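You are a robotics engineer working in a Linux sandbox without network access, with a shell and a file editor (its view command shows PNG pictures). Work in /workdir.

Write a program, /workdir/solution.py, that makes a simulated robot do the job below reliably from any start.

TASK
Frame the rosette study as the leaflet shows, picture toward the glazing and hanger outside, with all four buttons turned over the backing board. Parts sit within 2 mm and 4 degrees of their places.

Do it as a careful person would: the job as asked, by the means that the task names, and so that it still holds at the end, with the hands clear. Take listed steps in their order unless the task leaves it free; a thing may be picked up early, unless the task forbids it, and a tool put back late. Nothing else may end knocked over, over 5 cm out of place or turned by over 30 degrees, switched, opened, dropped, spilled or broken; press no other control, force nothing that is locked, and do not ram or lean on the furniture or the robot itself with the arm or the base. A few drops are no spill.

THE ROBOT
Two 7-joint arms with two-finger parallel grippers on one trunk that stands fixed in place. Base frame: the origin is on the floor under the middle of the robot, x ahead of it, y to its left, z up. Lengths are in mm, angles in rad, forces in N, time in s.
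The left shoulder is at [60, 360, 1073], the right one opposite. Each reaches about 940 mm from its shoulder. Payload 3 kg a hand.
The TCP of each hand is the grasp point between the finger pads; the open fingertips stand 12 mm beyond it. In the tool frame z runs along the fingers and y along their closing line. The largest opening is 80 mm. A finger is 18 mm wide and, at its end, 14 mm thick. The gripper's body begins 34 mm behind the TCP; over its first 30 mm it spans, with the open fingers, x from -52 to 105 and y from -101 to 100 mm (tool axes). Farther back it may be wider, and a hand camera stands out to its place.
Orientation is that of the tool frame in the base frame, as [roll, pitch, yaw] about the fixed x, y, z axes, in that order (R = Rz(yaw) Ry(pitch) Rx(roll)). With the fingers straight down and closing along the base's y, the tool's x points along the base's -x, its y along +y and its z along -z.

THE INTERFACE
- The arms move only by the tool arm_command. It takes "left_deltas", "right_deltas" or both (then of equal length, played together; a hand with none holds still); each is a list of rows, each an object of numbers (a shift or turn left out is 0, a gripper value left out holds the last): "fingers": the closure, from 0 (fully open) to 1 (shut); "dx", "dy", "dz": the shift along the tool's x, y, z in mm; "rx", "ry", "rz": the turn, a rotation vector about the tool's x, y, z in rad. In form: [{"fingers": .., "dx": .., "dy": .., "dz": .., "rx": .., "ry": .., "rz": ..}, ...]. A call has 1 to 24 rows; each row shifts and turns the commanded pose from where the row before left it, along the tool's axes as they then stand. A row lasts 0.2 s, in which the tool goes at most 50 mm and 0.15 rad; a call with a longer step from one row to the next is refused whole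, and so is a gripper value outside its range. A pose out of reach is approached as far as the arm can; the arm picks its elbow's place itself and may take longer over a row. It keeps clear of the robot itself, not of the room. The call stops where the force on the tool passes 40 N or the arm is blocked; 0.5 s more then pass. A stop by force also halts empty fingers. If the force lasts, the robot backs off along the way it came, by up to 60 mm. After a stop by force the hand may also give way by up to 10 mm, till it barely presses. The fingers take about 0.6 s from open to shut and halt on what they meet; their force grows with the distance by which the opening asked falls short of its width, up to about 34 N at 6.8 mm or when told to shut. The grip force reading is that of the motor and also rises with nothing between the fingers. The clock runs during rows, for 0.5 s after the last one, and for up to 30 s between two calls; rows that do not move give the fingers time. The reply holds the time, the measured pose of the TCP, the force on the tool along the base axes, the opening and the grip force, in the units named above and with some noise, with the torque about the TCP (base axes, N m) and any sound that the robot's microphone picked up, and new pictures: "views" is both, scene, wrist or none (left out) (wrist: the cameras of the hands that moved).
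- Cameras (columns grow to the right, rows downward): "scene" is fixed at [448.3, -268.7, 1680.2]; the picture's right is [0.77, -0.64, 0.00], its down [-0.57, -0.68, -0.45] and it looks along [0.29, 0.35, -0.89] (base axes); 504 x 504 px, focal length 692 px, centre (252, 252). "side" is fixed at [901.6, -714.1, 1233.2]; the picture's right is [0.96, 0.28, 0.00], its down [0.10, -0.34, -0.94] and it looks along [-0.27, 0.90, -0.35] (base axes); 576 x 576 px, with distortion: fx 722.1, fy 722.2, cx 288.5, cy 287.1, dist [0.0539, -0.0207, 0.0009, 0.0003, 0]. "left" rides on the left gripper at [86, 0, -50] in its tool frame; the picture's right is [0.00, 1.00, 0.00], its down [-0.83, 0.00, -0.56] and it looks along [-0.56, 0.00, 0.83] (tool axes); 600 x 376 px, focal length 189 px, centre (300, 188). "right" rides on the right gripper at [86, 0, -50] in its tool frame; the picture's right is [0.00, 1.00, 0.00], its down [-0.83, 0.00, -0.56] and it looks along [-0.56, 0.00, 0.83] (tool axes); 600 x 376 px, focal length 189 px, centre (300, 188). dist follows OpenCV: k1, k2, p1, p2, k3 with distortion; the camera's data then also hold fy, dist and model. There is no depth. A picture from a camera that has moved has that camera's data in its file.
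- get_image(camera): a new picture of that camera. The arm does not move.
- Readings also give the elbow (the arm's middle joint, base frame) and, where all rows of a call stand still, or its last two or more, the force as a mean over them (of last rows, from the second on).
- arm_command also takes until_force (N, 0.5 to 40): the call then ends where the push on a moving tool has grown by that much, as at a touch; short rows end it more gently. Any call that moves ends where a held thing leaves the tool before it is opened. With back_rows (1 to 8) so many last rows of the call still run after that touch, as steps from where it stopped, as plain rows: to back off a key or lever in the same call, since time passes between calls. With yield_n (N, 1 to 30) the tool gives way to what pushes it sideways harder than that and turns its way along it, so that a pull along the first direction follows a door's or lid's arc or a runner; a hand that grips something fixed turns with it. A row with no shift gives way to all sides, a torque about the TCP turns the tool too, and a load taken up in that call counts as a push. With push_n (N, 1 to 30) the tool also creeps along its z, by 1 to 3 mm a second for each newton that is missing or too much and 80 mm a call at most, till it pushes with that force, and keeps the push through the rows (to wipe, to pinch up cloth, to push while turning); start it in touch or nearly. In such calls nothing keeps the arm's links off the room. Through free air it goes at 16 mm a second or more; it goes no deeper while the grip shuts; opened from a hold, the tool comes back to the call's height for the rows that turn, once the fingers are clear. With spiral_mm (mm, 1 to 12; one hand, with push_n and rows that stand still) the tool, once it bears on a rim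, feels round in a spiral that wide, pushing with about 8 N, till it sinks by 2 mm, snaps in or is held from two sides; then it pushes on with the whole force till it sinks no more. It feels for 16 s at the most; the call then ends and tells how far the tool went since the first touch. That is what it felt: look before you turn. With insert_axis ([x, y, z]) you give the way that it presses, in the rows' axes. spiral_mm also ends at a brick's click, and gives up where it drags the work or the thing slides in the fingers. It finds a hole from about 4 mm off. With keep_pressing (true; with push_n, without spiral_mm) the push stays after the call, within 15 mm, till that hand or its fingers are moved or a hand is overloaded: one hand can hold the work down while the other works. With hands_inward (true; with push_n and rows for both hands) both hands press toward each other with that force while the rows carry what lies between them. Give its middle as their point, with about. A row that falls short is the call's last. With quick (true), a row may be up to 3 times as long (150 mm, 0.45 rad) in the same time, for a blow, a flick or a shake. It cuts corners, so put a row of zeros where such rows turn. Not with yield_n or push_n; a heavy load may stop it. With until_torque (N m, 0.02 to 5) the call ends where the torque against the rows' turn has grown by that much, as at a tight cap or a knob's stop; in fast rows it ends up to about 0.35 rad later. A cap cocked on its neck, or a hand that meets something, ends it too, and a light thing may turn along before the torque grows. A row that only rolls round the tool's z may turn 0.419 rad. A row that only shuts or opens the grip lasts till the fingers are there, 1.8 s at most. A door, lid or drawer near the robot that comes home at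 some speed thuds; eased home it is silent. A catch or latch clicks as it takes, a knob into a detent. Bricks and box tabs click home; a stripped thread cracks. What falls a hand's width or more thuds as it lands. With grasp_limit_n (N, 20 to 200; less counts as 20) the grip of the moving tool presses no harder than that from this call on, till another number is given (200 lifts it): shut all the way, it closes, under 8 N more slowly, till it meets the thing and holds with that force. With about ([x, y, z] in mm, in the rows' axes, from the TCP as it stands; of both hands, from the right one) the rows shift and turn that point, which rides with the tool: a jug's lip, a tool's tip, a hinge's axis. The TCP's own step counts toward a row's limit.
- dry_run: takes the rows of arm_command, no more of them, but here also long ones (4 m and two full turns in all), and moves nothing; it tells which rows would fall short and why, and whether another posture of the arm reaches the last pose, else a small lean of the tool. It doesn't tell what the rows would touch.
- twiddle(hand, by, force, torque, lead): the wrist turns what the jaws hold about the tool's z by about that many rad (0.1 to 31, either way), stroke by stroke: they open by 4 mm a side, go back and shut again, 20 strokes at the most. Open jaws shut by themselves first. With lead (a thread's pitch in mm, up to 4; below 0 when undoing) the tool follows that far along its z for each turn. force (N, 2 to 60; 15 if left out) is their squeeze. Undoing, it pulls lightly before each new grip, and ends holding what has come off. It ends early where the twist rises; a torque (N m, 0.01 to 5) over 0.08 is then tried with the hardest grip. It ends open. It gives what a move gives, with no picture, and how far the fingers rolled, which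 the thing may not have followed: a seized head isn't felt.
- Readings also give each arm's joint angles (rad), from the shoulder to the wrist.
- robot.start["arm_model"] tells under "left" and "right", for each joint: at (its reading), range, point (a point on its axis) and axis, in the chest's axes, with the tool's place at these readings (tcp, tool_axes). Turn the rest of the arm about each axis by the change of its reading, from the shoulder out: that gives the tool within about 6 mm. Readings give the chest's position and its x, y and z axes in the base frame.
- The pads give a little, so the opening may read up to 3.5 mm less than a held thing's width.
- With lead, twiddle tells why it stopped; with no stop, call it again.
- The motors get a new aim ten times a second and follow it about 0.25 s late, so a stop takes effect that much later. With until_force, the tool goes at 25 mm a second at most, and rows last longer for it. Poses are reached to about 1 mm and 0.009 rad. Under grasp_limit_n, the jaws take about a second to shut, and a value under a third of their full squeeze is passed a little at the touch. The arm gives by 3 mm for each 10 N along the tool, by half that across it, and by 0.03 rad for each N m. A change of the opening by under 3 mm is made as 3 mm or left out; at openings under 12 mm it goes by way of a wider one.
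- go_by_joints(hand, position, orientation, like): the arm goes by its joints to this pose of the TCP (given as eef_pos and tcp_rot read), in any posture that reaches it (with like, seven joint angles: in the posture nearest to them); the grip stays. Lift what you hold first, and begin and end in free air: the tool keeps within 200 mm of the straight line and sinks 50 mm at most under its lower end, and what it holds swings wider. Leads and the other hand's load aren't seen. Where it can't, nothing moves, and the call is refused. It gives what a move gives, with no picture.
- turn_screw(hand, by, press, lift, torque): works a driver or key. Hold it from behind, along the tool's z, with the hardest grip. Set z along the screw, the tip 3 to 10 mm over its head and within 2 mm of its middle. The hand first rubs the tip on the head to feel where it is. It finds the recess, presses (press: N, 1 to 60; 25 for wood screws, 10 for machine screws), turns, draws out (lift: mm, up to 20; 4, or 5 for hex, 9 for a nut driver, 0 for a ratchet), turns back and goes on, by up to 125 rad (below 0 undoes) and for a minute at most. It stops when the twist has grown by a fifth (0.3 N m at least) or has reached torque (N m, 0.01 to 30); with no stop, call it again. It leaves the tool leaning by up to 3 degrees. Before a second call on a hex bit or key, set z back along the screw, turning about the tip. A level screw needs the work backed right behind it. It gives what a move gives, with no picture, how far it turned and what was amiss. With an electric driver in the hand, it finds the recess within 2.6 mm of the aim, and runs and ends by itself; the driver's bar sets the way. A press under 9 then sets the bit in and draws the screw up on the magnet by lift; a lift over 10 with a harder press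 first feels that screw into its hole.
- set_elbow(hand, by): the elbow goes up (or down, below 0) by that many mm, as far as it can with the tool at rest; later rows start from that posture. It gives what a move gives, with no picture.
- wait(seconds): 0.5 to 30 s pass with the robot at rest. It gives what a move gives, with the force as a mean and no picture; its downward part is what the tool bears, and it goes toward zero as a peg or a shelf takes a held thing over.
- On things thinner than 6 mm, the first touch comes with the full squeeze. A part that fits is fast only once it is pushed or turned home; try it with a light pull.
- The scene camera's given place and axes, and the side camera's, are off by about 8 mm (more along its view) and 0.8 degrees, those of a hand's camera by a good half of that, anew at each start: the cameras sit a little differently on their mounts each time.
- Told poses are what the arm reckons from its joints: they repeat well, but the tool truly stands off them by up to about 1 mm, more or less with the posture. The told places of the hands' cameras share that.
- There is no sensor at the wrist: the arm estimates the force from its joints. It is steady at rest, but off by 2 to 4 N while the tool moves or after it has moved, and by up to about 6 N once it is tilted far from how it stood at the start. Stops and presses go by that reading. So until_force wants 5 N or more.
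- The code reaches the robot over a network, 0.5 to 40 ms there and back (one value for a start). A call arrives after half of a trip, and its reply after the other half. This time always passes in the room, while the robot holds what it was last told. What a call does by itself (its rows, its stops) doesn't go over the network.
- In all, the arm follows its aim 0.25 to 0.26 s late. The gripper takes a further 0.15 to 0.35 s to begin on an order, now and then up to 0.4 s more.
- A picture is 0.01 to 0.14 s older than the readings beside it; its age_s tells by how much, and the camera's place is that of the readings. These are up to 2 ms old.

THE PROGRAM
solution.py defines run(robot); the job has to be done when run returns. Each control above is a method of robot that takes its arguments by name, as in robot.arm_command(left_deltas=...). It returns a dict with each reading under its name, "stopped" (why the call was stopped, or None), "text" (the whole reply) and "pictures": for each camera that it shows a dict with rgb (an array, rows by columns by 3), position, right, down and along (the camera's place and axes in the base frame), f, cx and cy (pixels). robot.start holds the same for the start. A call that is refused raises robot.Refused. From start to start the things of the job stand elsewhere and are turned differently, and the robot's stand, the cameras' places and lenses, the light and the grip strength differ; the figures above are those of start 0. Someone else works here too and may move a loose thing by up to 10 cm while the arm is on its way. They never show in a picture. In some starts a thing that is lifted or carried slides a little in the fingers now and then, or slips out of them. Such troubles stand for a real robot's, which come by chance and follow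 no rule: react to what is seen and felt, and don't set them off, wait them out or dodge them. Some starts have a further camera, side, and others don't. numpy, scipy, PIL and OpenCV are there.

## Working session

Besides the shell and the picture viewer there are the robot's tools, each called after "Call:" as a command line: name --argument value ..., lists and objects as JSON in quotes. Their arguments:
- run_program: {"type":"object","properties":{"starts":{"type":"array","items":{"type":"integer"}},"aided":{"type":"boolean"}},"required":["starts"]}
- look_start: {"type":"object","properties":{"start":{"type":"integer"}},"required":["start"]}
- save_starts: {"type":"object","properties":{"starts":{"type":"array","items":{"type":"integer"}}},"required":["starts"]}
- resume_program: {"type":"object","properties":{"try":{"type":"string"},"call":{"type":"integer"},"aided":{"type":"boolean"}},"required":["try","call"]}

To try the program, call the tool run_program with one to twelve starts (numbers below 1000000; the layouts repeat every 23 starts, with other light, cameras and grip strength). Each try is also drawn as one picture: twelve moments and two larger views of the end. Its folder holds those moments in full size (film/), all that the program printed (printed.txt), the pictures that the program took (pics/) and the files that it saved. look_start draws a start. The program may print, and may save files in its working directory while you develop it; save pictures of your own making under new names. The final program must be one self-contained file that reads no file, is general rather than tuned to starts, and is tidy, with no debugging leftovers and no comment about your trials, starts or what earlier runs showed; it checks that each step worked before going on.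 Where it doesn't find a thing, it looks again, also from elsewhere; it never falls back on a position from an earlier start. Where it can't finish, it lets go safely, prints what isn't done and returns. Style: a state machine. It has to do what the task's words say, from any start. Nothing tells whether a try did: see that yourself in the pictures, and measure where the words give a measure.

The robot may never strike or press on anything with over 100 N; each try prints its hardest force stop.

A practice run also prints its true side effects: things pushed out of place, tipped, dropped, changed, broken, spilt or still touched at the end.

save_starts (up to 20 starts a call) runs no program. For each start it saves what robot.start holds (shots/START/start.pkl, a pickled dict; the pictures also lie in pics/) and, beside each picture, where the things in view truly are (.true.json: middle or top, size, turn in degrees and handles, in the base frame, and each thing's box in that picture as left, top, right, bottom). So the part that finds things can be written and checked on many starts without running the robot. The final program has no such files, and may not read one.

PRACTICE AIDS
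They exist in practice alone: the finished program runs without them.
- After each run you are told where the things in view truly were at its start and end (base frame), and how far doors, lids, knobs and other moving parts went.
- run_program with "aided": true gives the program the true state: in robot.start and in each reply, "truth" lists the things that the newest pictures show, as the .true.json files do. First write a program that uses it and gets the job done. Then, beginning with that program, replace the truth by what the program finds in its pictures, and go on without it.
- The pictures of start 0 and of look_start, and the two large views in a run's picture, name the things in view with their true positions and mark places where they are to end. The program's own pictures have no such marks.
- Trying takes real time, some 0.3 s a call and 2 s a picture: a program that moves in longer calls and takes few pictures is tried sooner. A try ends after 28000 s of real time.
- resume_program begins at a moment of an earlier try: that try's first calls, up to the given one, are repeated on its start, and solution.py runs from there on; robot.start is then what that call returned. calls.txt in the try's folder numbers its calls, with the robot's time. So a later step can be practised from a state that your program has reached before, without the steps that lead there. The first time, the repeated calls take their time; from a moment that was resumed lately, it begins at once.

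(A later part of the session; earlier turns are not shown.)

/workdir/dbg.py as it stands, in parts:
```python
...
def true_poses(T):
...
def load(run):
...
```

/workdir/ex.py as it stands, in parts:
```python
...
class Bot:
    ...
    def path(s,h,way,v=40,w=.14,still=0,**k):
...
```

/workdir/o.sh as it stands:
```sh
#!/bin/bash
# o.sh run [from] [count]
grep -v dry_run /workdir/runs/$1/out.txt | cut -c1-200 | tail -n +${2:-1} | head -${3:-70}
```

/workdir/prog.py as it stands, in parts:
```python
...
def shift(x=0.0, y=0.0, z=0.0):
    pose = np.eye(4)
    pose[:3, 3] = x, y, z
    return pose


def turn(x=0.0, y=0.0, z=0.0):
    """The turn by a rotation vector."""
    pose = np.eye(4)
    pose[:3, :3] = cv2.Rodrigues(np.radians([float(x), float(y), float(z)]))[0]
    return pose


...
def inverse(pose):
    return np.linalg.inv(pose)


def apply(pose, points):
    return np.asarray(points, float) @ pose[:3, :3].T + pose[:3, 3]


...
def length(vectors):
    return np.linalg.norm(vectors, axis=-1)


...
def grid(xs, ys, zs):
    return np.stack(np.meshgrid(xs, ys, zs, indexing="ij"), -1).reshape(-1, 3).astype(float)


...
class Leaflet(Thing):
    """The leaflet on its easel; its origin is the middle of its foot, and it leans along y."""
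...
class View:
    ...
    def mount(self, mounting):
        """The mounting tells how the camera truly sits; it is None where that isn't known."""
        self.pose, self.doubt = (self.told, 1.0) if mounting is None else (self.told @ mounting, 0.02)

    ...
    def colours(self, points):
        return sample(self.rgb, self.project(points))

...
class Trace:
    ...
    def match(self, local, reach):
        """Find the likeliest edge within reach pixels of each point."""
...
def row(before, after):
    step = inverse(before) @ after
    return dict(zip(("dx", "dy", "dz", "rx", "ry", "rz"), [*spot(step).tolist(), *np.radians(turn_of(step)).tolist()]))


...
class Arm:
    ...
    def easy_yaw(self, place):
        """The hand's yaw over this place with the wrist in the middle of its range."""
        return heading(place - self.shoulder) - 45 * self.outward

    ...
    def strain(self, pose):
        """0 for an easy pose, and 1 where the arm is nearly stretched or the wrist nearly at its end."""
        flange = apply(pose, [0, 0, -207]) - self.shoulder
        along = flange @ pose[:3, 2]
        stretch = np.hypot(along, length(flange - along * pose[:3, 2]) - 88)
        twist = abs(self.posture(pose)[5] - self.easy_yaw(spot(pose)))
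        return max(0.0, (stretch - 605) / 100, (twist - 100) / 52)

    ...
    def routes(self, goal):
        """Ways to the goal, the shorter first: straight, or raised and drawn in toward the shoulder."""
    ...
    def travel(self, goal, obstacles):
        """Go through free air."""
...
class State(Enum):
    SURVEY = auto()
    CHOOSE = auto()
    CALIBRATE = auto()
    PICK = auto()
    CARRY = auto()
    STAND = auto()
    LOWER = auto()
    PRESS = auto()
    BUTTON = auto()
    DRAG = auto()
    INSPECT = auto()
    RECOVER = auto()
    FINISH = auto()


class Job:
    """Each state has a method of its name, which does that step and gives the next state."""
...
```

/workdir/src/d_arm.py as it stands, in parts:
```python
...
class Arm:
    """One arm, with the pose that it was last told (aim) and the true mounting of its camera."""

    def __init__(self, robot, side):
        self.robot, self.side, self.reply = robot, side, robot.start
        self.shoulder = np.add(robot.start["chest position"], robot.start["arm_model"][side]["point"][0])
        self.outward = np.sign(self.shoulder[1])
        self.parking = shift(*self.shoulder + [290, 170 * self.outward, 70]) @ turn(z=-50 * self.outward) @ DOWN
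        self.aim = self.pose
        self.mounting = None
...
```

Call:
run_program --starts '[0,2,19,7]' --aided true

```text
start 0: the program ran to its end; ended at 361 s after 236 calls; force stops 0; side effects: none; picture: runs/012_start0/film.png
truly, at the start (base frame, mm): picture frame middle [651.0, 113.0, 769.0], turned 39.0 degrees; glazing pane middle [787.0, -103.0, 821.0], turned -52.0 degrees; window mount middle [817.0, -80.0, 821.0], turned -52.0 degrees; rosette study middle [844.0, -59.0, 821.0], turned -52.0 degrees; backing board middle [873.0, -36.0, 821.0], turned -52.0 degrees; back turn button middle [602.0, 158.0, 782.0], turned to 0.0 degrees (shut 0.0, open 90.0); framing leaflet middle [802.0, 285.0, 893.0], turned -45.0 degrees; right turn button middle [713.0, 177.0, 782.0], turned to 0.0 degrees (shut 0.0, open 90.0); left turn button middle [589.0, 50.0, 782.0], turned to 0.0 degrees (shut 0.0, open 90.0); front turn button middle [701.0, 68.0, 782.0], turned to 0.0 degrees (shut 0.0, open 90.0); framing rack middle [834.0, -66.0, 797.0], turned -52.0 degrees; brush drawer middle [640.0, 202.0, 648.0], slid to 0.0 (shut 0.0, open 300.0)
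truly, at the end (base frame, mm): picture frame middle [656.0, 117.0, 769.0], turned 40.0 degrees; glazing pane middle [656.0, 117.0, 768.0], turned 40.0 degrees; window mount middle [656.0, 117.0, 771.0], turned 40.0 degrees; rosette study middle [656.0, 117.0, 773.0], turned 40.0 degrees; backing board middle [656.0, 117.0, 777.0], turned 40.0 degrees; front turn button middle [693.0, 74.0, 782.0], turned to 87.8 degrees (shut 0.0, open 90.0); back turn button middle [619.0, 160.0, 782.0], turned to 88.7 degrees (shut 0.0, open 90.0); right turn button middle [715.0, 168.0, 782.0], turned to 89.4 degrees (shut 0.0, open 90.0); left turn button middle [596.0, 66.0, 782.0], turned to 89.7 degrees (shut 0.0, open 90.0); framing leaflet middle [802.0, 285.0, 893.0], turned -45.0 degrees; brush drawer middle [640.0, 202.0, 648.0], slid to 0.0 (shut 0.0, open 300.0); framing rack middle [819.0, -55.0, 797.0], turned -53.0 degrees; flower painting middle [1070.0, 123.0, 761.0], its own corners [[956.0, 125.0, 762.0], [1083.0, 13.0, 763.0], [1181.0, 120.0, 762.0], [1060.0, 233.0, 762.0]], 100% lying open
truly, parts that move: back turn button turns from 0 (shut) to 90 (open) degrees: 0 at the start, 0 to 88.7 on the way, 88.7 at the end; right turn button turns from 0 (shut) to 90 (open) degrees: 0 at the start, 0 to 89.4 on the way, 89.4 at the end; left turn button turns from 0 (shut) to 90 (open) degrees: 0 at the start, 0 to 89.7 on the way, 89.7 at the end; front turn button turns from 0 (shut) to 90 (open) degrees: 0 at the start, 0 to 87.9 on the way, 87.8 at the end; brush drawer slides from 0 (shut) to 300 (open) mm: 0 at the start, 0 to 0 on the way, 0 at the end

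start 2: the program ran to its end; ended at 355 s after 239 calls; force stops 0; side effects: none; picture: runs/012_start2/film.png
truly, at the start (base frame, mm): picture frame middle [572.0, 40.0, 769.0], turned -60.0 degrees; glazing pane middle [774.0, -221.0, 821.0], turned -11.0 degrees; window mount middle [781.0, -184.0, 821.0], turned -11.0 degrees; rosette study middle [788.0, -150.0, 821.0], turned -11.0 degrees; backing board middle [795.0, -114.0, 821.0], turned -11.0 degrees; left turn button middle [519.0, 111.0, 782.0], turned to 0.0 degrees (shut 0.0, open 90.0); back turn button middle [624.0, 82.0, 782.0], turned to 0.0 degrees (shut 0.0, open 90.0); front turn button middle [519.0, -1.0, 782.0], turned to 0.0 degrees (shut 0.0, open 90.0); framing leaflet middle [721.0, 219.0, 893.0], turned -45.0 degrees; right turn button middle [624.0, -31.0, 782.0], turned to 0.0 degrees (shut 0.0, open 90.0); brush drawer middle [570.0, 131.0, 648.0], slid to 0.0 (shut 0.0, open 300.0); framing rack middle [785.0, -162.0, 797.0], turned -11.0 degrees
truly, at the end (base frame, mm): picture frame middle [570.0, 31.0, 769.0], turned -59.0 degrees; glazing pane middle [569.0, 31.0, 768.0], turned 121.0 degrees; window mount middle [570.0, 31.0, 771.0], turned 121.0 degrees; rosette study middle [569.0, 31.0, 773.0], turned 121.0 degrees; backing board middle [570.0, 30.0, 777.0], turned 121.0 degrees; back turn button middle [618.0, 60.0, 782.0], turned to 88.1 degrees (shut 0.0, open 90.0); front turn button middle [522.0, 2.0, 782.0], turned to 89.5 degrees (shut 0.0, open 90.0); right turn button middle [611.0, -36.0, 782.0], turned to 89.3 degrees (shut 0.0, open 90.0); left turn button middle [530.0, 98.0, 782.0], turned to 89.3 degrees (shut 0.0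, open 90.0); framing leaflet middle [721.0, 219.0, 893.0], turned -45.0 degrees; brush drawer middle [570.0, 131.0, 648.0], slid to 0.0 (shut 0.0, open 300.0); framing rack middle [785.0, -163.0, 797.0], turned -11.0 degrees; small watercolour block cover middle [388.0, 869.0, 872.0], turned to -0.0 degrees (shut 0.0, open 180.0); small watercolour block middle [389.0, 870.0, 865.0], turned -53.0 degrees; flower painting middle [999.0, 52.0, 761.0], its own corners [[885.0, 54.0, 762.0], [1012.0, -58.0, 763.0], [1110.0, 49.0, 762.0], [990.0, 162.0, 762.0]], 100% lying open
truly, parts that move: left turn button turns from 0 (shut) to 90 (open) degrees: 0 at the start, 0 to 89.3 on the way, 89.3 at the end; back turn button turns from 0 (shut) to 90 (open) degrees: 0 at the start, 0 to 88.1 on the way, 88.1 at the end; front turn button turns from 0 (shut) to 90 (open) degrees: 0 at the start, 0 to 89.5 on the way, 89.5 at the end; right turn button turns from 0 (shut) to 90 (open) degrees: 0 at the start, 0 to 89.3 on the way, 89.3 at the end; brush drawer slides from 0 (shut) to 300 (open) mm: 0 at the start, 0 to 0 on the way, 0 at the end; small watercolour block cover turns from 0 (shut) to 180 (open) degrees: -0 at the start, -0 to -0 on the way, -0 at the end; mixing flap turns from 0 (shut) to 180 (open) degrees: 180 at the start, 180 to 180 on the way, 180 at the end

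start 19: the program ran to its end; ended at 326 s after 207 calls; force stops 0; side effects: none; picture: runs/012_start19/film.png
truly, at the start (base frame, mm): picture frame middle [442.0, -304.0, 769.0], turned -94.0 degrees; glazing pane middle [381.0, -644.0, 821.0], turned -73.0 degrees; window mount middle [417.0, -633.0, 821.0], turned -73.0 degrees; rosette study middle [450.0, -623.0, 821.0], turned -73.0 degrees; backing board middle [486.0, -613.0, 821.0], turned -73.0 degrees; right turn button middle [447.0, -393.0, 782.0], turned to 0.0 degrees (shut 0.0, open 90.0); framing rack middle [438.0, -627.0, 797.0], turned -73.0 degrees; left turn button middle [438.0, -216.0, 782.0], turned to 0.0 degrees (shut 0.0, open 90.0); front turn button middle [376.0, -310.0, 782.0], turned to 0.0 degrees (shut 0.0, open 90.0); back turn button middle [508.0, -299.0, 782.0], turned to 0.0 degrees (shut 0.0, open 90.0); framing leaflet middle [665.0, -305.0, 893.0], turned -90.0 degrees; flower painting middle [743.0, -620.0, 761.0], its own corners [[664.0, -538.0, 762.0], [675.0, -706.0, 763.0], [820.0, -700.0, 762.0], [814.0, -535.0, 762.0]], 100% lying open; brush drawer middle [496.0, -260.0, 648.0], slid to 0.0 (shut 0.0, open 300.0); blank sheet middle [430.0, -860.0, 760.0], its own corners [[349.0, -783.0, 761.0], [361.0, -948.0, 761.0], [511.0, -937.0, 761.0], [499.0, -772.0, 761.0]], 100% lying open
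truly, at the end (base frame, mm): picture frame middle [414.0, -310.0, 769.0], turned -92.0 degrees; glazing pane middle [414.0, -309.0, 768.0], turned 88.0 degrees; window mount middle [415.0, -310.0, 771.0], turned 88.0 degrees; rosette study middle [415.0, -309.0, 773.0], turned 88.0 degrees; backing board middle [415.0, -309.0, 777.0], turned 88.0 degrees; back turn button middle [470.0, -312.0, 782.0], turned to 89.5 degrees (shut 0.0, open 90.0); front turn button middle [358.0, -308.0, 782.0], turned to 88.4 degrees (shut 0.0, open 90.0); right turn button middle [412.0, -388.0, 782.0], turned to 89.7 degrees (shut 0.0, open 90.0); left turn button middle [417.0, -232.0, 782.0], turned to 89.7 degrees (shut 0.0, open 90.0); framing leaflet middle [665.0, -305.0, 893.0], turned -90.0 degrees; brush drawer middle [496.0, -260.0, 648.0], slid to 0.0 (shut 0.0, open 300.0); framing rack middle [439.0, -627.0, 797.0], turned -73.0 degrees
truly, parts that move: right turn button turns from 0 (shut) to 90 (open) degrees: 0 at the start, 0 to 89.7 on the way, 89.7 at the end; left turn button turns from 0 (shut) to 90 (open) degrees: 0 at the start, 0 to 89.7 on the way, 89.7 at the end; front turn button turns from 0 (shut) to 90 (open) degrees: 0 at the start, 0 to 88.5 on the way, 88.4 at the end; back turn button turns from 0 (shut) to 90 (open) degrees: 0 at the start, 0 to 89.5 on the way, 89.5 at the end; brush drawer slides from 0 (shut) to 300 (open) mm: 0 at the start, 0 to 0 on the way, 0 at the end; mixing flap turns from 0 (shut) to 180 (open) degrees: 180 at the start, 180 to 180 on the way, 180 at the end

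start 7: the program ran to its end; ended at 327 s after 215 calls; force stops 0; side effects: none; picture: runs/012_start7/film.png
truly, at the start (base frame, mm): picture frame middle [583.0, 93.0, 769.0], turned 147.0 degrees; glazing pane middle [749.0, -147.0, 821.0], turned -47.0 degrees; window mount middle [776.0, -122.0, 821.0], turned -47.0 degrees; rosette study middle [801.0, -98.0, 821.0], turned -47.0 degrees; backing board middle [828.0, -73.0, 821.0], turned -47.0 degrees; right turn button middle [504.0, 133.0, 782.0], turned to 0.0 degrees (shut 0.0, open 90.0); front turn button middle [611.0, 154.0, 782.0], turned to 0.0 degrees (shut 0.0, open 90.0); back turn button middle [556.0, 32.0, 782.0], turned to 0.0 degrees (shut 0.0, open 90.0); framing leaflet middle [756.0, 255.0, 893.0], turned -45.0 degrees; left turn button middle [663.0, 54.0, 782.0], turned to 0.0 degrees (shut 0.0, open 90.0); framing rack middle [792.0, -106.0, 797.0], turned -47.0 degrees; brush drawer middle [605.0, 167.0, 648.0], slid to 0.0 (shut 0.0, open 300.0)
truly, at the end (base frame, mm): picture frame middle [592.0, 89.0, 769.0], turned 150.0 degrees; glazing pane middle [593.0, 89.0, 768.0], turned -30.0 degrees; window mount middle [592.0, 89.0, 771.0], turned -30.0 degrees; rosette study middle [592.0, 89.0, 773.0], turned -30.0 degrees; backing board middle [592.0, 88.0, 777.0], turned -30.0 degrees; front turn button middle [620.0, 137.0, 782.0], turned to 89.1 degrees (shut 0.0, open 90.0); back turn button middle [564.0, 40.0, 782.0], turned to 87.8 degrees (shut 0.0, open 90.0); left turn button middle [660.0, 49.0, 782.0], turned to 89.1 degrees (shut 0.0, open 90.0); right turn button middle [525.0, 128.0, 782.0], turned to 89.2 degrees (shut 0.0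, open 90.0); framing leaflet middle [756.0, 255.0, 893.0], turned -45.0 degrees; brush drawer middle [605.0, 167.0, 648.0], slid to 0.0 (shut 0.0, open 300.0); framing rack middle [794.0, -104.0, 797.0], turned -47.0 degrees
truly, parts that move: right turn button turns from 0 (shut) to 90 (open) degrees: 0 at the start, 0 to 89.2 on the way, 89.2 at the end; front turn button turns from 0 (shut) to 90 (open) degrees: 0 at the start, 0 to 89.1 on the way, 89.1 at the end; back turn button turns from 0 (shut) to 90 (open) degrees: 0 at the start, 0 to 87.8 on the way, 87.8 at the end; left turn button turns from 0 (shut) to 90 (open) degrees: 0 at the start, 0 to 89.1 on the way, 89.1 at the end; brush drawer slides from 0 (shut) to 300 (open) mm: 0 at the start, 0 to 0 on the way, 0 at the end; mixing flap turns from 0 (shut) to 180 (open) degrees: 180 at the start, 180 to 180 on the way, 180 at the end
```

```bash
cd /workdir; for s in 0 2 19 7; do tail -1 runs/012_start$s/out.txt; done
```

```text
[236   361] real 537s cpu 49s
[239   355] real 609s cpu 53s
[207   326] real 507s cpu 38s
[215   327] real 502s cpu 50s
```

```bash
cd /workdir && cp -r src src_v1; cat > sm.py <<'EOF'
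"""compact summary of dev runs: python3 sm.py 012"""
import sys,glob,re
for d in sorted(glob.glob(f'/workdir/runs/{sys.argv[1]}*')):
    o=d.split('/')[-1]+':'; see={}; st=''
    for l in open(d+'/out.txt'):
        t=l[12:].strip(); n=l[1:4].strip()
        if 'dry_run' in t: see.setdefault('dry',[]).append(0); continue
        if m:=re.match(r'see +(\w+) (\S+) moved (\S+)',t):
            see.setdefault(m[1],[]).append(float(m[2]))
            if float(m[3])>25 and st!='CALIBRATE': o+=f' <{m[1]} moved {m[3]} #{n}>'
        elif t.startswith('sheet'): see.setdefault('sheet',[]).append(float(t.split()[1]))
        elif m:=re.match(r'PICK \w+ (\w+) (\w)\w+ (.*)',t): o+=f'\n  #{n} {m[1]} {m[2]} {m[3]}'
        elif t.startswith('leaning'): o+=' L'+','.join(t[8:].strip('[]').split())
        elif t.startswith('touch'): o+=(' T' if st=='STAND' else ' P')+t.split()[2]
        elif t.startswith('mounting'): o+=' '+re.sub(r' +',' ',t[9:].split(']')[0])+']'
        elif t.startswith('BUTTON'): o+=' '+t[7]+t[-2:]
        elif t.startswith(('DRAG','PRINT','!','NOTE')): o+=f'\n  #{n} '+t[:130]
        elif t.startswith('real'): o+=f'\n  {l[:11]} {t}'
        elif not l.startswith('[') : o+='\n'+l.rstrip()[:150]
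        if t[:4].isupper() and t[:4] not in('PRIN','NOTE'): st=t.split()[0]
    print(o,{k:(min(v) if k!='dry' else len(v)) for k,v in see.items()})
EOF
python3 sm.py 012
```

```text
012_start0: [ 1.5 1.6 -0.4 0.4 0.3 -0.3]
  #18 pane r u-42 g-15 h0 T1.2 L0.9,-1.9,0.4 P10.1
  #49 DRAG framing rack right by [-19.3   5.2] h[-40.  -72.5]
  #61 mount r u-42 g-15 h0 T6.8 L0.6,-5.2,0.5 P10.1 [ 1.3 -0.8 7.1 -0.1 0.2 0.3]
  #104 study l u-42 g-30 h0 T1.3 L0.2,-2.5,0. P10.9
  #132 board l u-42 g-30 h0 T1.5 L1.,-3.5,0.3 P11.1 lB1 lB3 lB2
  #198 DRAG picture frame left by [-115.9   31.1] h[  0.4 -53. ] lB0
  #220 DRAG picture frame left by [113.5 -31.4] h[  0.5 -53. ]
  [236   361] real 537s cpu 49s {'frame': 0.75, 'rack': 0.74, 'sheet': 0.65}
012_start19: [-1.5 0. -2.5 0.2 0.2 0. ]
  #18 pane r u-42 g0 h0 T1.1 L-0.3,-1.8,0.2 P9.9
  #50 mount r u-42 g0 h0 T1.6 L-0.4,-3.,0.1 P10.0
  #81 study r u-42 g0 h0 T0.9 L-0.3,-3.5,0.4 P10.3
  #111 board r u-42 g0 h0 T0.9 L-0.5,-4.2,0.1 P10.4 rB0 rB2 rB1
  #178 DRAG picture frame right by [-20.   0.] h[-0.3 53. ] rB3
  [207   326] real 507s cpu 38s {'frame': 0.84, 'rack': 0.79, 'sheet': 0.74}
012_start2: [ 2.7 4.2 14.1 -0.2 -0.4 0.5]
  #18 pane r u-42 g0 h0
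  #23 pane r u-42 g0 h0 <aflet moved 118.2 #36> T0.6 L-0.6,-1.9,0.2 P9.8
  #57 mount r u-42 g0 h0 T1.2 L-0.2,-2.6,0.3 P9.9
  #88 study r u-42 g0 h0
  #92 study r u-42 g0 h0 T7.8 L-3.2,-1.5,3.6 T0.6 L1.3,-3.,0.5 P9.5
  #134 board r u-42 g-15 h0 T5.6 L-5.6,-1.2,2.4 T0.8 L2.5,-2.5,2. T1.8 L0.5,-4.9,0.4 P9.9 rB0 rB0 rB1 rB2 rB3
  [239   355] real 609s cpu 53s {'frame': 0.76, 'rack': 0.69, 'sheet': 0.52, 'aflet': 0.71}
012_start7: [ 3.3 3.5 14.6 0. 0.2 0.2]
  #18 pane r u-42 g0 h180 T0.6 L0.8,-1.9,0.3 P10.7
  #48 mount r u-42 g0 h180 T2.0 L1.1,-2.4,0.3 P10.5
  #78 study r u-42 g0 h180 T2.1 L0.7,-2.4,0.3 P10.8 [ 0.5 0.7 -7.7 -0.2 -0.3 0.4]
  #123 board l u-42 g-30 h180 T1.5 L0.3,-5.1,0.1 P10.6 lB0 lB2 lB1 lB3 lB3
  [215   327] real 502s cpu 50s {'frame': 0.75, 'rack': 0.75, 'sheet': 0.61}
```

View /workdir/runs/012_start7/film.png

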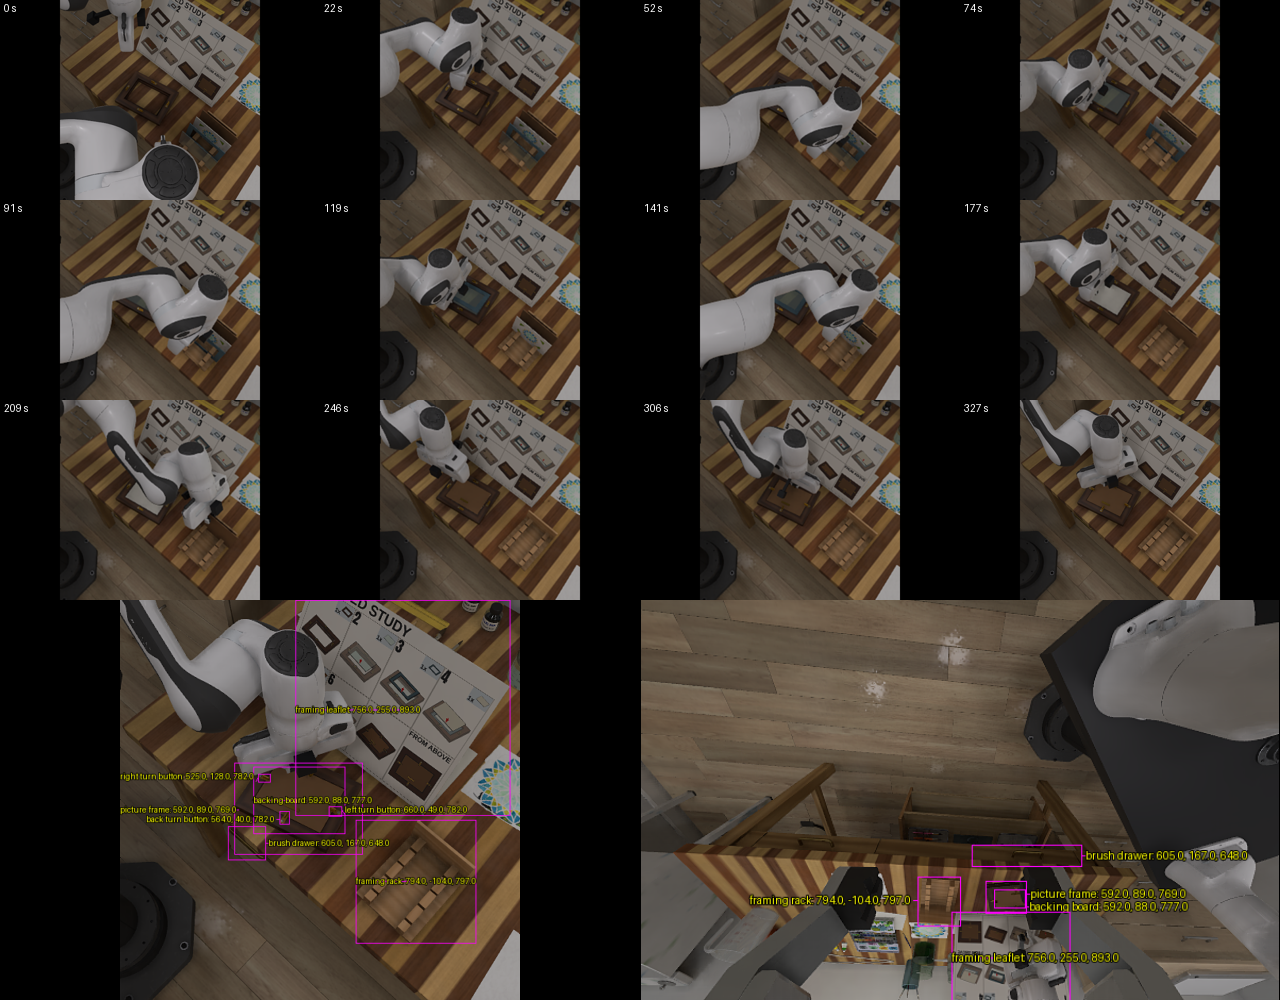

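```bash
cd /workdir && cat > solution.py <<'EOF'
import sys; sys.path.insert(0,'/workdir')
import prog as P, numpy as np, pickle
def run(robot):
    j=P.Job(robot); rng=np.random.default_rng(0); R=[]
    for arm,other in(j.arms,j.arms[::-1]):
        other.travel(other.parking,P.TABLE)
        pl=arm.shoulder*[1,1,0]+[430,-60*arm.outward,930]; arm.travel(P.shift(*pl)@P.turn(z=arm.easy_yaw(pl))@P.DOWN,P.TABLE)
        for _ in range(500):
            r=rng.uniform(250,520) if rng.random()<.6 else rng.uniform(520,850); az=np.radians(rng.uniform(-50,70))*-arm.outward
            pl=arm.shoulder*[1,1,0]+[r*np.cos(az),r*np.sin(az),rng.uniform(790,920)]
            if pl[0]<300: continue
            a=rng.uniform(0,6.28); l=rng.uniform(0,38); tw=rng.uniform(-150,150)
            pose=P.shift(*pl)@P.turn(l*np.cos(a),l*np.sin(a))@P.turn(z=arm.easy_yaw(pl)+tw)@P.DOWN
            if arm.strain(pose)>1.1: continue
            poses=next(arm.routes(pose))
            t=robot.dry_run(**{arm.side+'_deltas':[P.row(b,c) for b,c in zip([arm.aim]+poses,poses)]})['text']
            R.append((arm.side,pose,arm.shoulder,tw,arm.strain(pose),t))
    pickle.dump(R,open('reach.pkl','wb'))
EOF
./o.sh 012_start2 18 12
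```

```text
[ 32    59] CARRY 
[ 36    65]   see frame 0.87 moved 0.6 err [ 0.2  0.4  0.  -0.4]
[ 36    65]   see aflet 0.71 moved 118.2 err [-110.1    5.2    0.    -0.1]
[ 36    65] CARRY 
[ 39    68]   see frame 0.87 moved 0.8 err [ 1.   0.3 -0.  -0.4]
[ 39    68] STAND 
[ 43    76]   touch short 0.6 False [3.2, -0.1, 4.4]
[ 47    79]   see frame 0.86 moved 0.5 err [ 1.3  0.3 -0.  -0.4]
[ 47    79]   sheet 0.84 at [558.3  30.  807.4] true [557.0, 30.0, 807.0] yaw 120.0 tilt 48 z [767.0, 848.0]
[ 47    79]   leaning [-0.6 -1.9  0.2]
[ 47    79] LOWER 
[ 50    87] PRESS 
```

Call:
run_program --starts '[0]' --aided true

```text
start 0: the program crashed; ended at 5 s after 14 calls; force stops 0; side effects: none; picture: runs/013_start0/film.png
truly, at the start (base frame, mm): picture frame middle [651.0, 113.0, 769.0], turned 39.0 degrees; glazing pane middle [787.0, -103.0, 821.0], turned -52.0 degrees; window mount middle [817.0, -80.0, 821.0], turned -52.0 degrees; rosette study middle [844.0, -59.0, 821.0], turned -52.0 degrees; backing board middle [873.0, -36.0, 821.0], turned -52.0 degrees; back turn button middle [602.0, 158.0, 782.0], turned to 0.0 degrees (shut 0.0, open 90.0); framing leaflet middle [802.0, 285.0, 893.0], turned -45.0 degrees; right turn button middle [713.0, 177.0, 782.0], turned to 0.0 degrees (shut 0.0, open 90.0); left turn button middle [589.0, 50.0, 782.0], turned to 0.0 degrees (shut 0.0, open 90.0); front turn button middle [701.0, 68.0, 782.0], turned to 0.0 degrees (shut 0.0, open 90.0); framing rack middle [834.0, -66.0, 797.0], turned -52.0 degrees; brush drawer middle [640.0, 202.0, 648.0], slid to 0.0 (shut 0.0, open 300.0)
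truly, at the end (base frame, mm): picture frame middle [651.0, 113.0, 769.0], turned 39.0 degrees; glazing pane middle [787.0, -103.0, 821.0], turned -52.0 degrees; window mount middle [817.0, -80.0, 821.0], turned -52.0 degrees; rosette study middle [844.0, -59.0, 821.0], turned -52.0 degrees; backing board middle [873.0, -36.0, 821.0], turned -52.0 degrees; left turn button middle [589.0, 50.0, 782.0], turned to 0.0 degrees (shut 0.0, open 90.0)
truly, parts that move: back turn button turns from 0 (shut) to 90 (open) degrees: 0 at the start, 0 to 0 on the way, 0 at the end; right turn button turns from 0 (shut) to 90 (open) degrees: 0 at the start, 0 to 0 on the way, 0 at the end; left turn button turns from 0 (shut) to 90 (open) degrees: 0 at the start, 0 to 0 on the way, 0 at the end; front turn button turns from 0 (shut) to 90 (open) degrees: 0 at the start, 0 to 0 on the way, 0 at the end; brush drawer slides from 0 (shut) to 300 (open) mm: 0 at the start, 0 to 0 on the way, 0 at the end
Traceback (most recent call last):
  File "solution.py", line 16, in run
    t=robot.dry_run(**{arm.side+'_deltas':[P.row(b,c) for b,c in zip([arm.aim]+poses,poses)]})['text']
      ~~~~~~~~~~~~~^^^^^^^^^^^^^^^^^^^^^^^^^^^^^^^^^^^^^^^^^^^^^^^^^^^^^^^^^^^^^^^^^^^^^^^^^^^
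Refused: the rows must be a list of 1 to 24 entries
```

View /workdir/runs/012_start2/d036.jpg

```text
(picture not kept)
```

```bash
cd /workdir && grep survey runs/012*/out.txt | grep -v "\[  3" | cut -c1-150; sed -i 's/poses=next(arm.routes(pose))/poses=next(arm.routes(pose))[::-2][::-1]/' solution.py
```

```text
runs/012_start0/out.txt:[104   165]   survey leaflet True ('err', array([-4.7,  6.6,  0. ,  0. ]))
runs/012_start19/out.txt:[ 18    31]   survey framing rack False 
runs/012_start2/out.txt:[ 18    32]   survey framing rack False 
runs/012_start2/out.txt:[ 18    32]   survey leaflet True ('err', array([ 7.7,  3.6,  0. , -0.4]))
runs/012_start7/out.txt:[ 18    32]   survey framing rack False 
runs/012_start7/out.txt:[ 18    32]   survey leaflet True ('err', array([12.9,  5. ,  0. , -0.3]))
runs/012_start7/out.txt:[123   195]   survey leaflet True ('err', array([ 8.5,  4.7,  0. , -0.3]))
```

Call:
run_program --starts '[0]' --aided true

```text
start 0: the program ran to its end; ended at 16 s after 791 calls; force stops 0; side effects: none; picture: runs/014_start0/film.png
truly, at the start (base frame, mm): picture frame middle [651.0, 113.0, 769.0], turned 39.0 degrees; glazing pane middle [787.0, -103.0, 821.0], turned -52.0 degrees; window mount middle [817.0, -80.0, 821.0], turned -52.0 degrees; rosette study middle [844.0, -59.0, 821.0], turned -52.0 degrees; backing board middle [873.0, -36.0, 821.0], turned -52.0 degrees; back turn button middle [602.0, 158.0, 782.0], turned to 0.0 degrees (shut 0.0, open 90.0); framing leaflet middle [802.0, 285.0, 893.0], turned -45.0 degrees; right turn button middle [713.0, 177.0, 782.0], turned to 0.0 degrees (shut 0.0, open 90.0); left turn button middle [589.0, 50.0, 782.0], turned to 0.0 degrees (shut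 0.0, open 90.0); front turn button middle [701.0, 68.0, 782.0], turned to 0.0 degrees (shut 0.0, open 90.0); framing rack middle [834.0, -66.0, 797.0], turned -52.0 degrees; brush drawer middle [640.0, 202.0, 648.0], slid to 0.0 (shut 0.0, open 300.0)
truly, at the end (base frame, mm): picture frame middle [651.0, 113.0, 769.0], turned 39.0 degrees; glazing pane middle [787.0, -103.0, 821.0], turned -52.0 degrees; window mount middle [817.0, -80.0, 821.0], turned -52.0 degrees; rosette study middle [844.0, -59.0, 821.0], turned -52.0 degrees; backing board middle [873.0, -36.0, 821.0], turned -52.0 degrees; back turn button middle [602.0, 158.0, 782.0], turned to 0.0 degrees (shut 0.0, open 90.0); right turn button middle [713.0, 177.0, 782.0], turned to 0.0 degrees (shut 0.0, open 90.0); left turn button middle [589.0, 50.0, 782.0], turned to 0.0 degrees (shut 0.0, open 90.0); framing leaflet middle [802.0, 285.0, 893.0], turned -45.0 degrees; brush drawer middle [640.0, 202.0, 648.0], slid to 0.0 (shut 0.0, open 300.0); front turn button middle [701.0, 68.0, 782.0], turned to 0.0 degrees (shut 0.0, open 90.0); pencil sketch middle [749.0, 608.0, 760.0], its own corners [[639.0, 625.0, 761.0], [743.0, 497.0, 761.0], [859.0, 592.0, 761.0], [756.0, 720.0, 761.0]], 100% lying open
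truly, parts that move: back turn button turns from 0 (shut) to 90 (open) degrees: 0 at the start, 0 to 0 on the way, 0 at the end; right turn button turns from 0 (shut) to 90 (open) degrees: 0 at the start, 0 to 0 on the way, 0 at the end; left turn button turns from 0 (shut) to 90 (open) degrees: 0 at the start, 0 to 0 on the way, 0 at the end; front turn button turns from 0 (shut) to 90 (open) degrees: 0 at the start, 0 to 0 on the way, 0 at the end; brush drawer slides from 0 (shut) to 300 (open) mm: 0 at the start, 0 to 0 on the way, 0 at the end
```

```bash
cd /workdir && cat > r1.py <<'EOF'
import pickle,re,collections,numpy as np,prog as P,cv2
R=pickle.load(open('runs/014_start0/reach.pkl','rb')); C=collections.Counter(); D=[]
for side,pose,sh,tw,st,t in R:
    fl=P.apply(pose,[0,0,-207])-sh; al=fl@pose[:3,2]; ac=P.length(fl-al*pose[:3,2])-88
    k='ok' if 'every row is in reach' in t else 'body' if 'meet' in t else 'j'+''.join(sorted(set(re.findall(r'joint (\d)',t))))
    C[k]+=1; D.append((al,ac,tw*np.sign(sh[1]),st,k))
print(C); print(next(t for *_,t in R if 'meet' in t)[:600])
im=np.full((700,1400,3),255,'u1'); cols={}
pal=[(200,200,200),(0,0,255),(255,0,0),(0,160,0),(255,0,255),(0,160,255),(0,0,0),(160,160,0)]*3
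for i,(k,_) in enumerate(C.most_common()): cols[k]=pal[i]; cv2.putText(im,k,(10,20+20*i),0,.6,pal[i],2)
for g in range(-400,801,100):
    cv2.line(im,(g,0),(g,700),(230,230,230)); cv2.putText(im,str(g),(g,695),0,.4,(0,0,0)); cv2.line(im,(0,450-g),(800,450-g),(230,230,230)); cv2.putText(im,str(g),(760,450-g),0,.4,(0,0,0))
for al,ac,tw,st,k in D:
    cv2.circle(im,(int(ac),int(450-al)),4,cols[k],-1); cv2.circle(im,(int(1100+1.8*tw),int(750-np.hypot(al,ac))),4,cols[k],-1)
cv2.imwrite('v/a.png',im)
EOF
python3 r1.py
```

```text
Counter({'ok': 771, 'j4': 8, 'body': 4})
left hand would fall short: row 9 (row 9: the arm would meet the robot's body; short by 9.0 mm and 0.087 rad; no clear posture reaches the last pose from here; it does with the tool turned by [-0.192, 0.157, -0.07] rad about the base axes)
```

View /workdir/v/a.png

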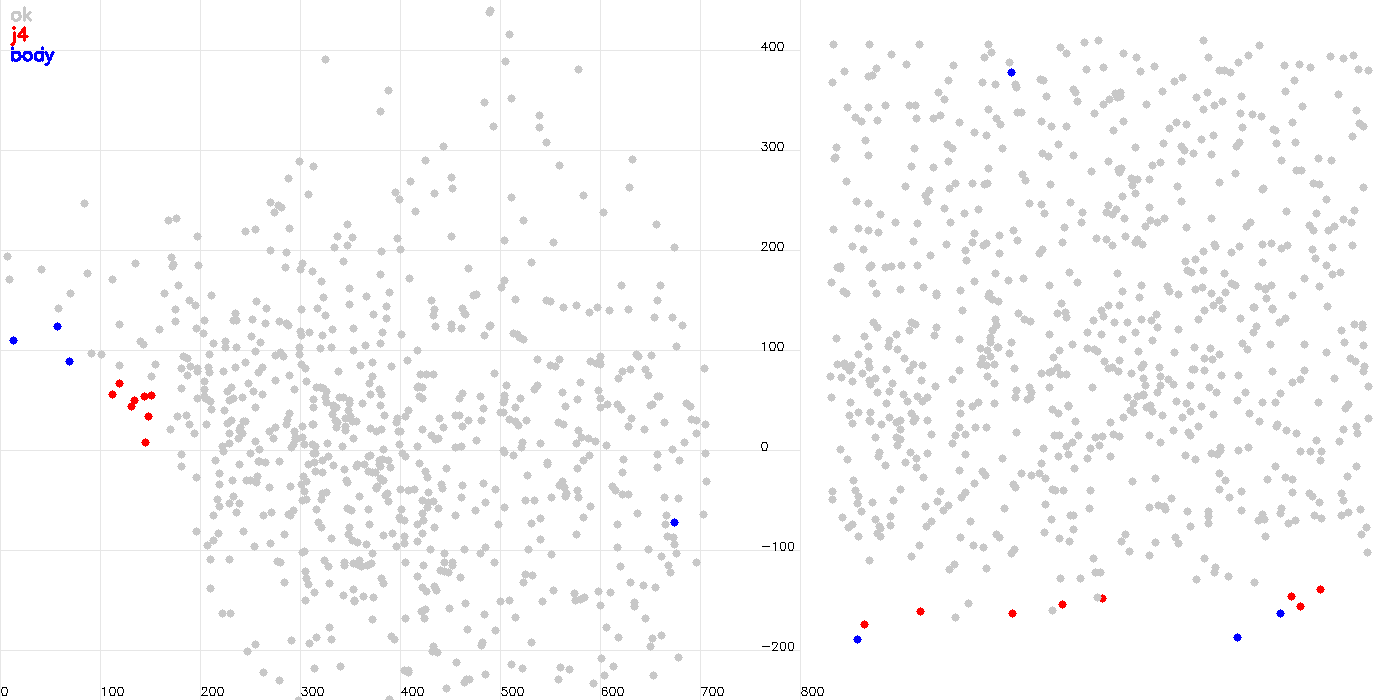

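```bash
cd /workdir && python3 - <<'EOF'
import numpy as np, cv2, prog as P, dbg
ims=[]
for run,n,m in(('012_start2',12,36),('012_start7',12,22)):
    V=dbg.load(run); v=V[n]; w=V[min(k for k in V if k>=m)]; v.mount(P.inverse(w.told)@w.pose)
    tp=dbg.true_poses(v.d['truth'])['leaflet']
    xs=np.arange(-230,230,.5); ys=np.arange(120,-20,-.5)
    im=v.colours(P.apply(tp@P.Leaflet.BOARD,P.grid(xs,ys,[0]))).reshape(len(xs),len(ys),3).transpose(1,0,2)
    im=np.clip(im[...,::-1]*1.3,0,255).astype('u1').copy()
    for x in(-210,-200,200,210): im[::6,int((x+230)*2)]=(0,0,255)
    for y in(0,10): im[int((120-y)*2),::6]=(0,0,255)
    ims.append(im)
cv2.imwrite('v/a.png',cv2.resize(np.vstack(ims),None,fx=1.6,fy=1.6))
EOF
```

```text
(no output)
```

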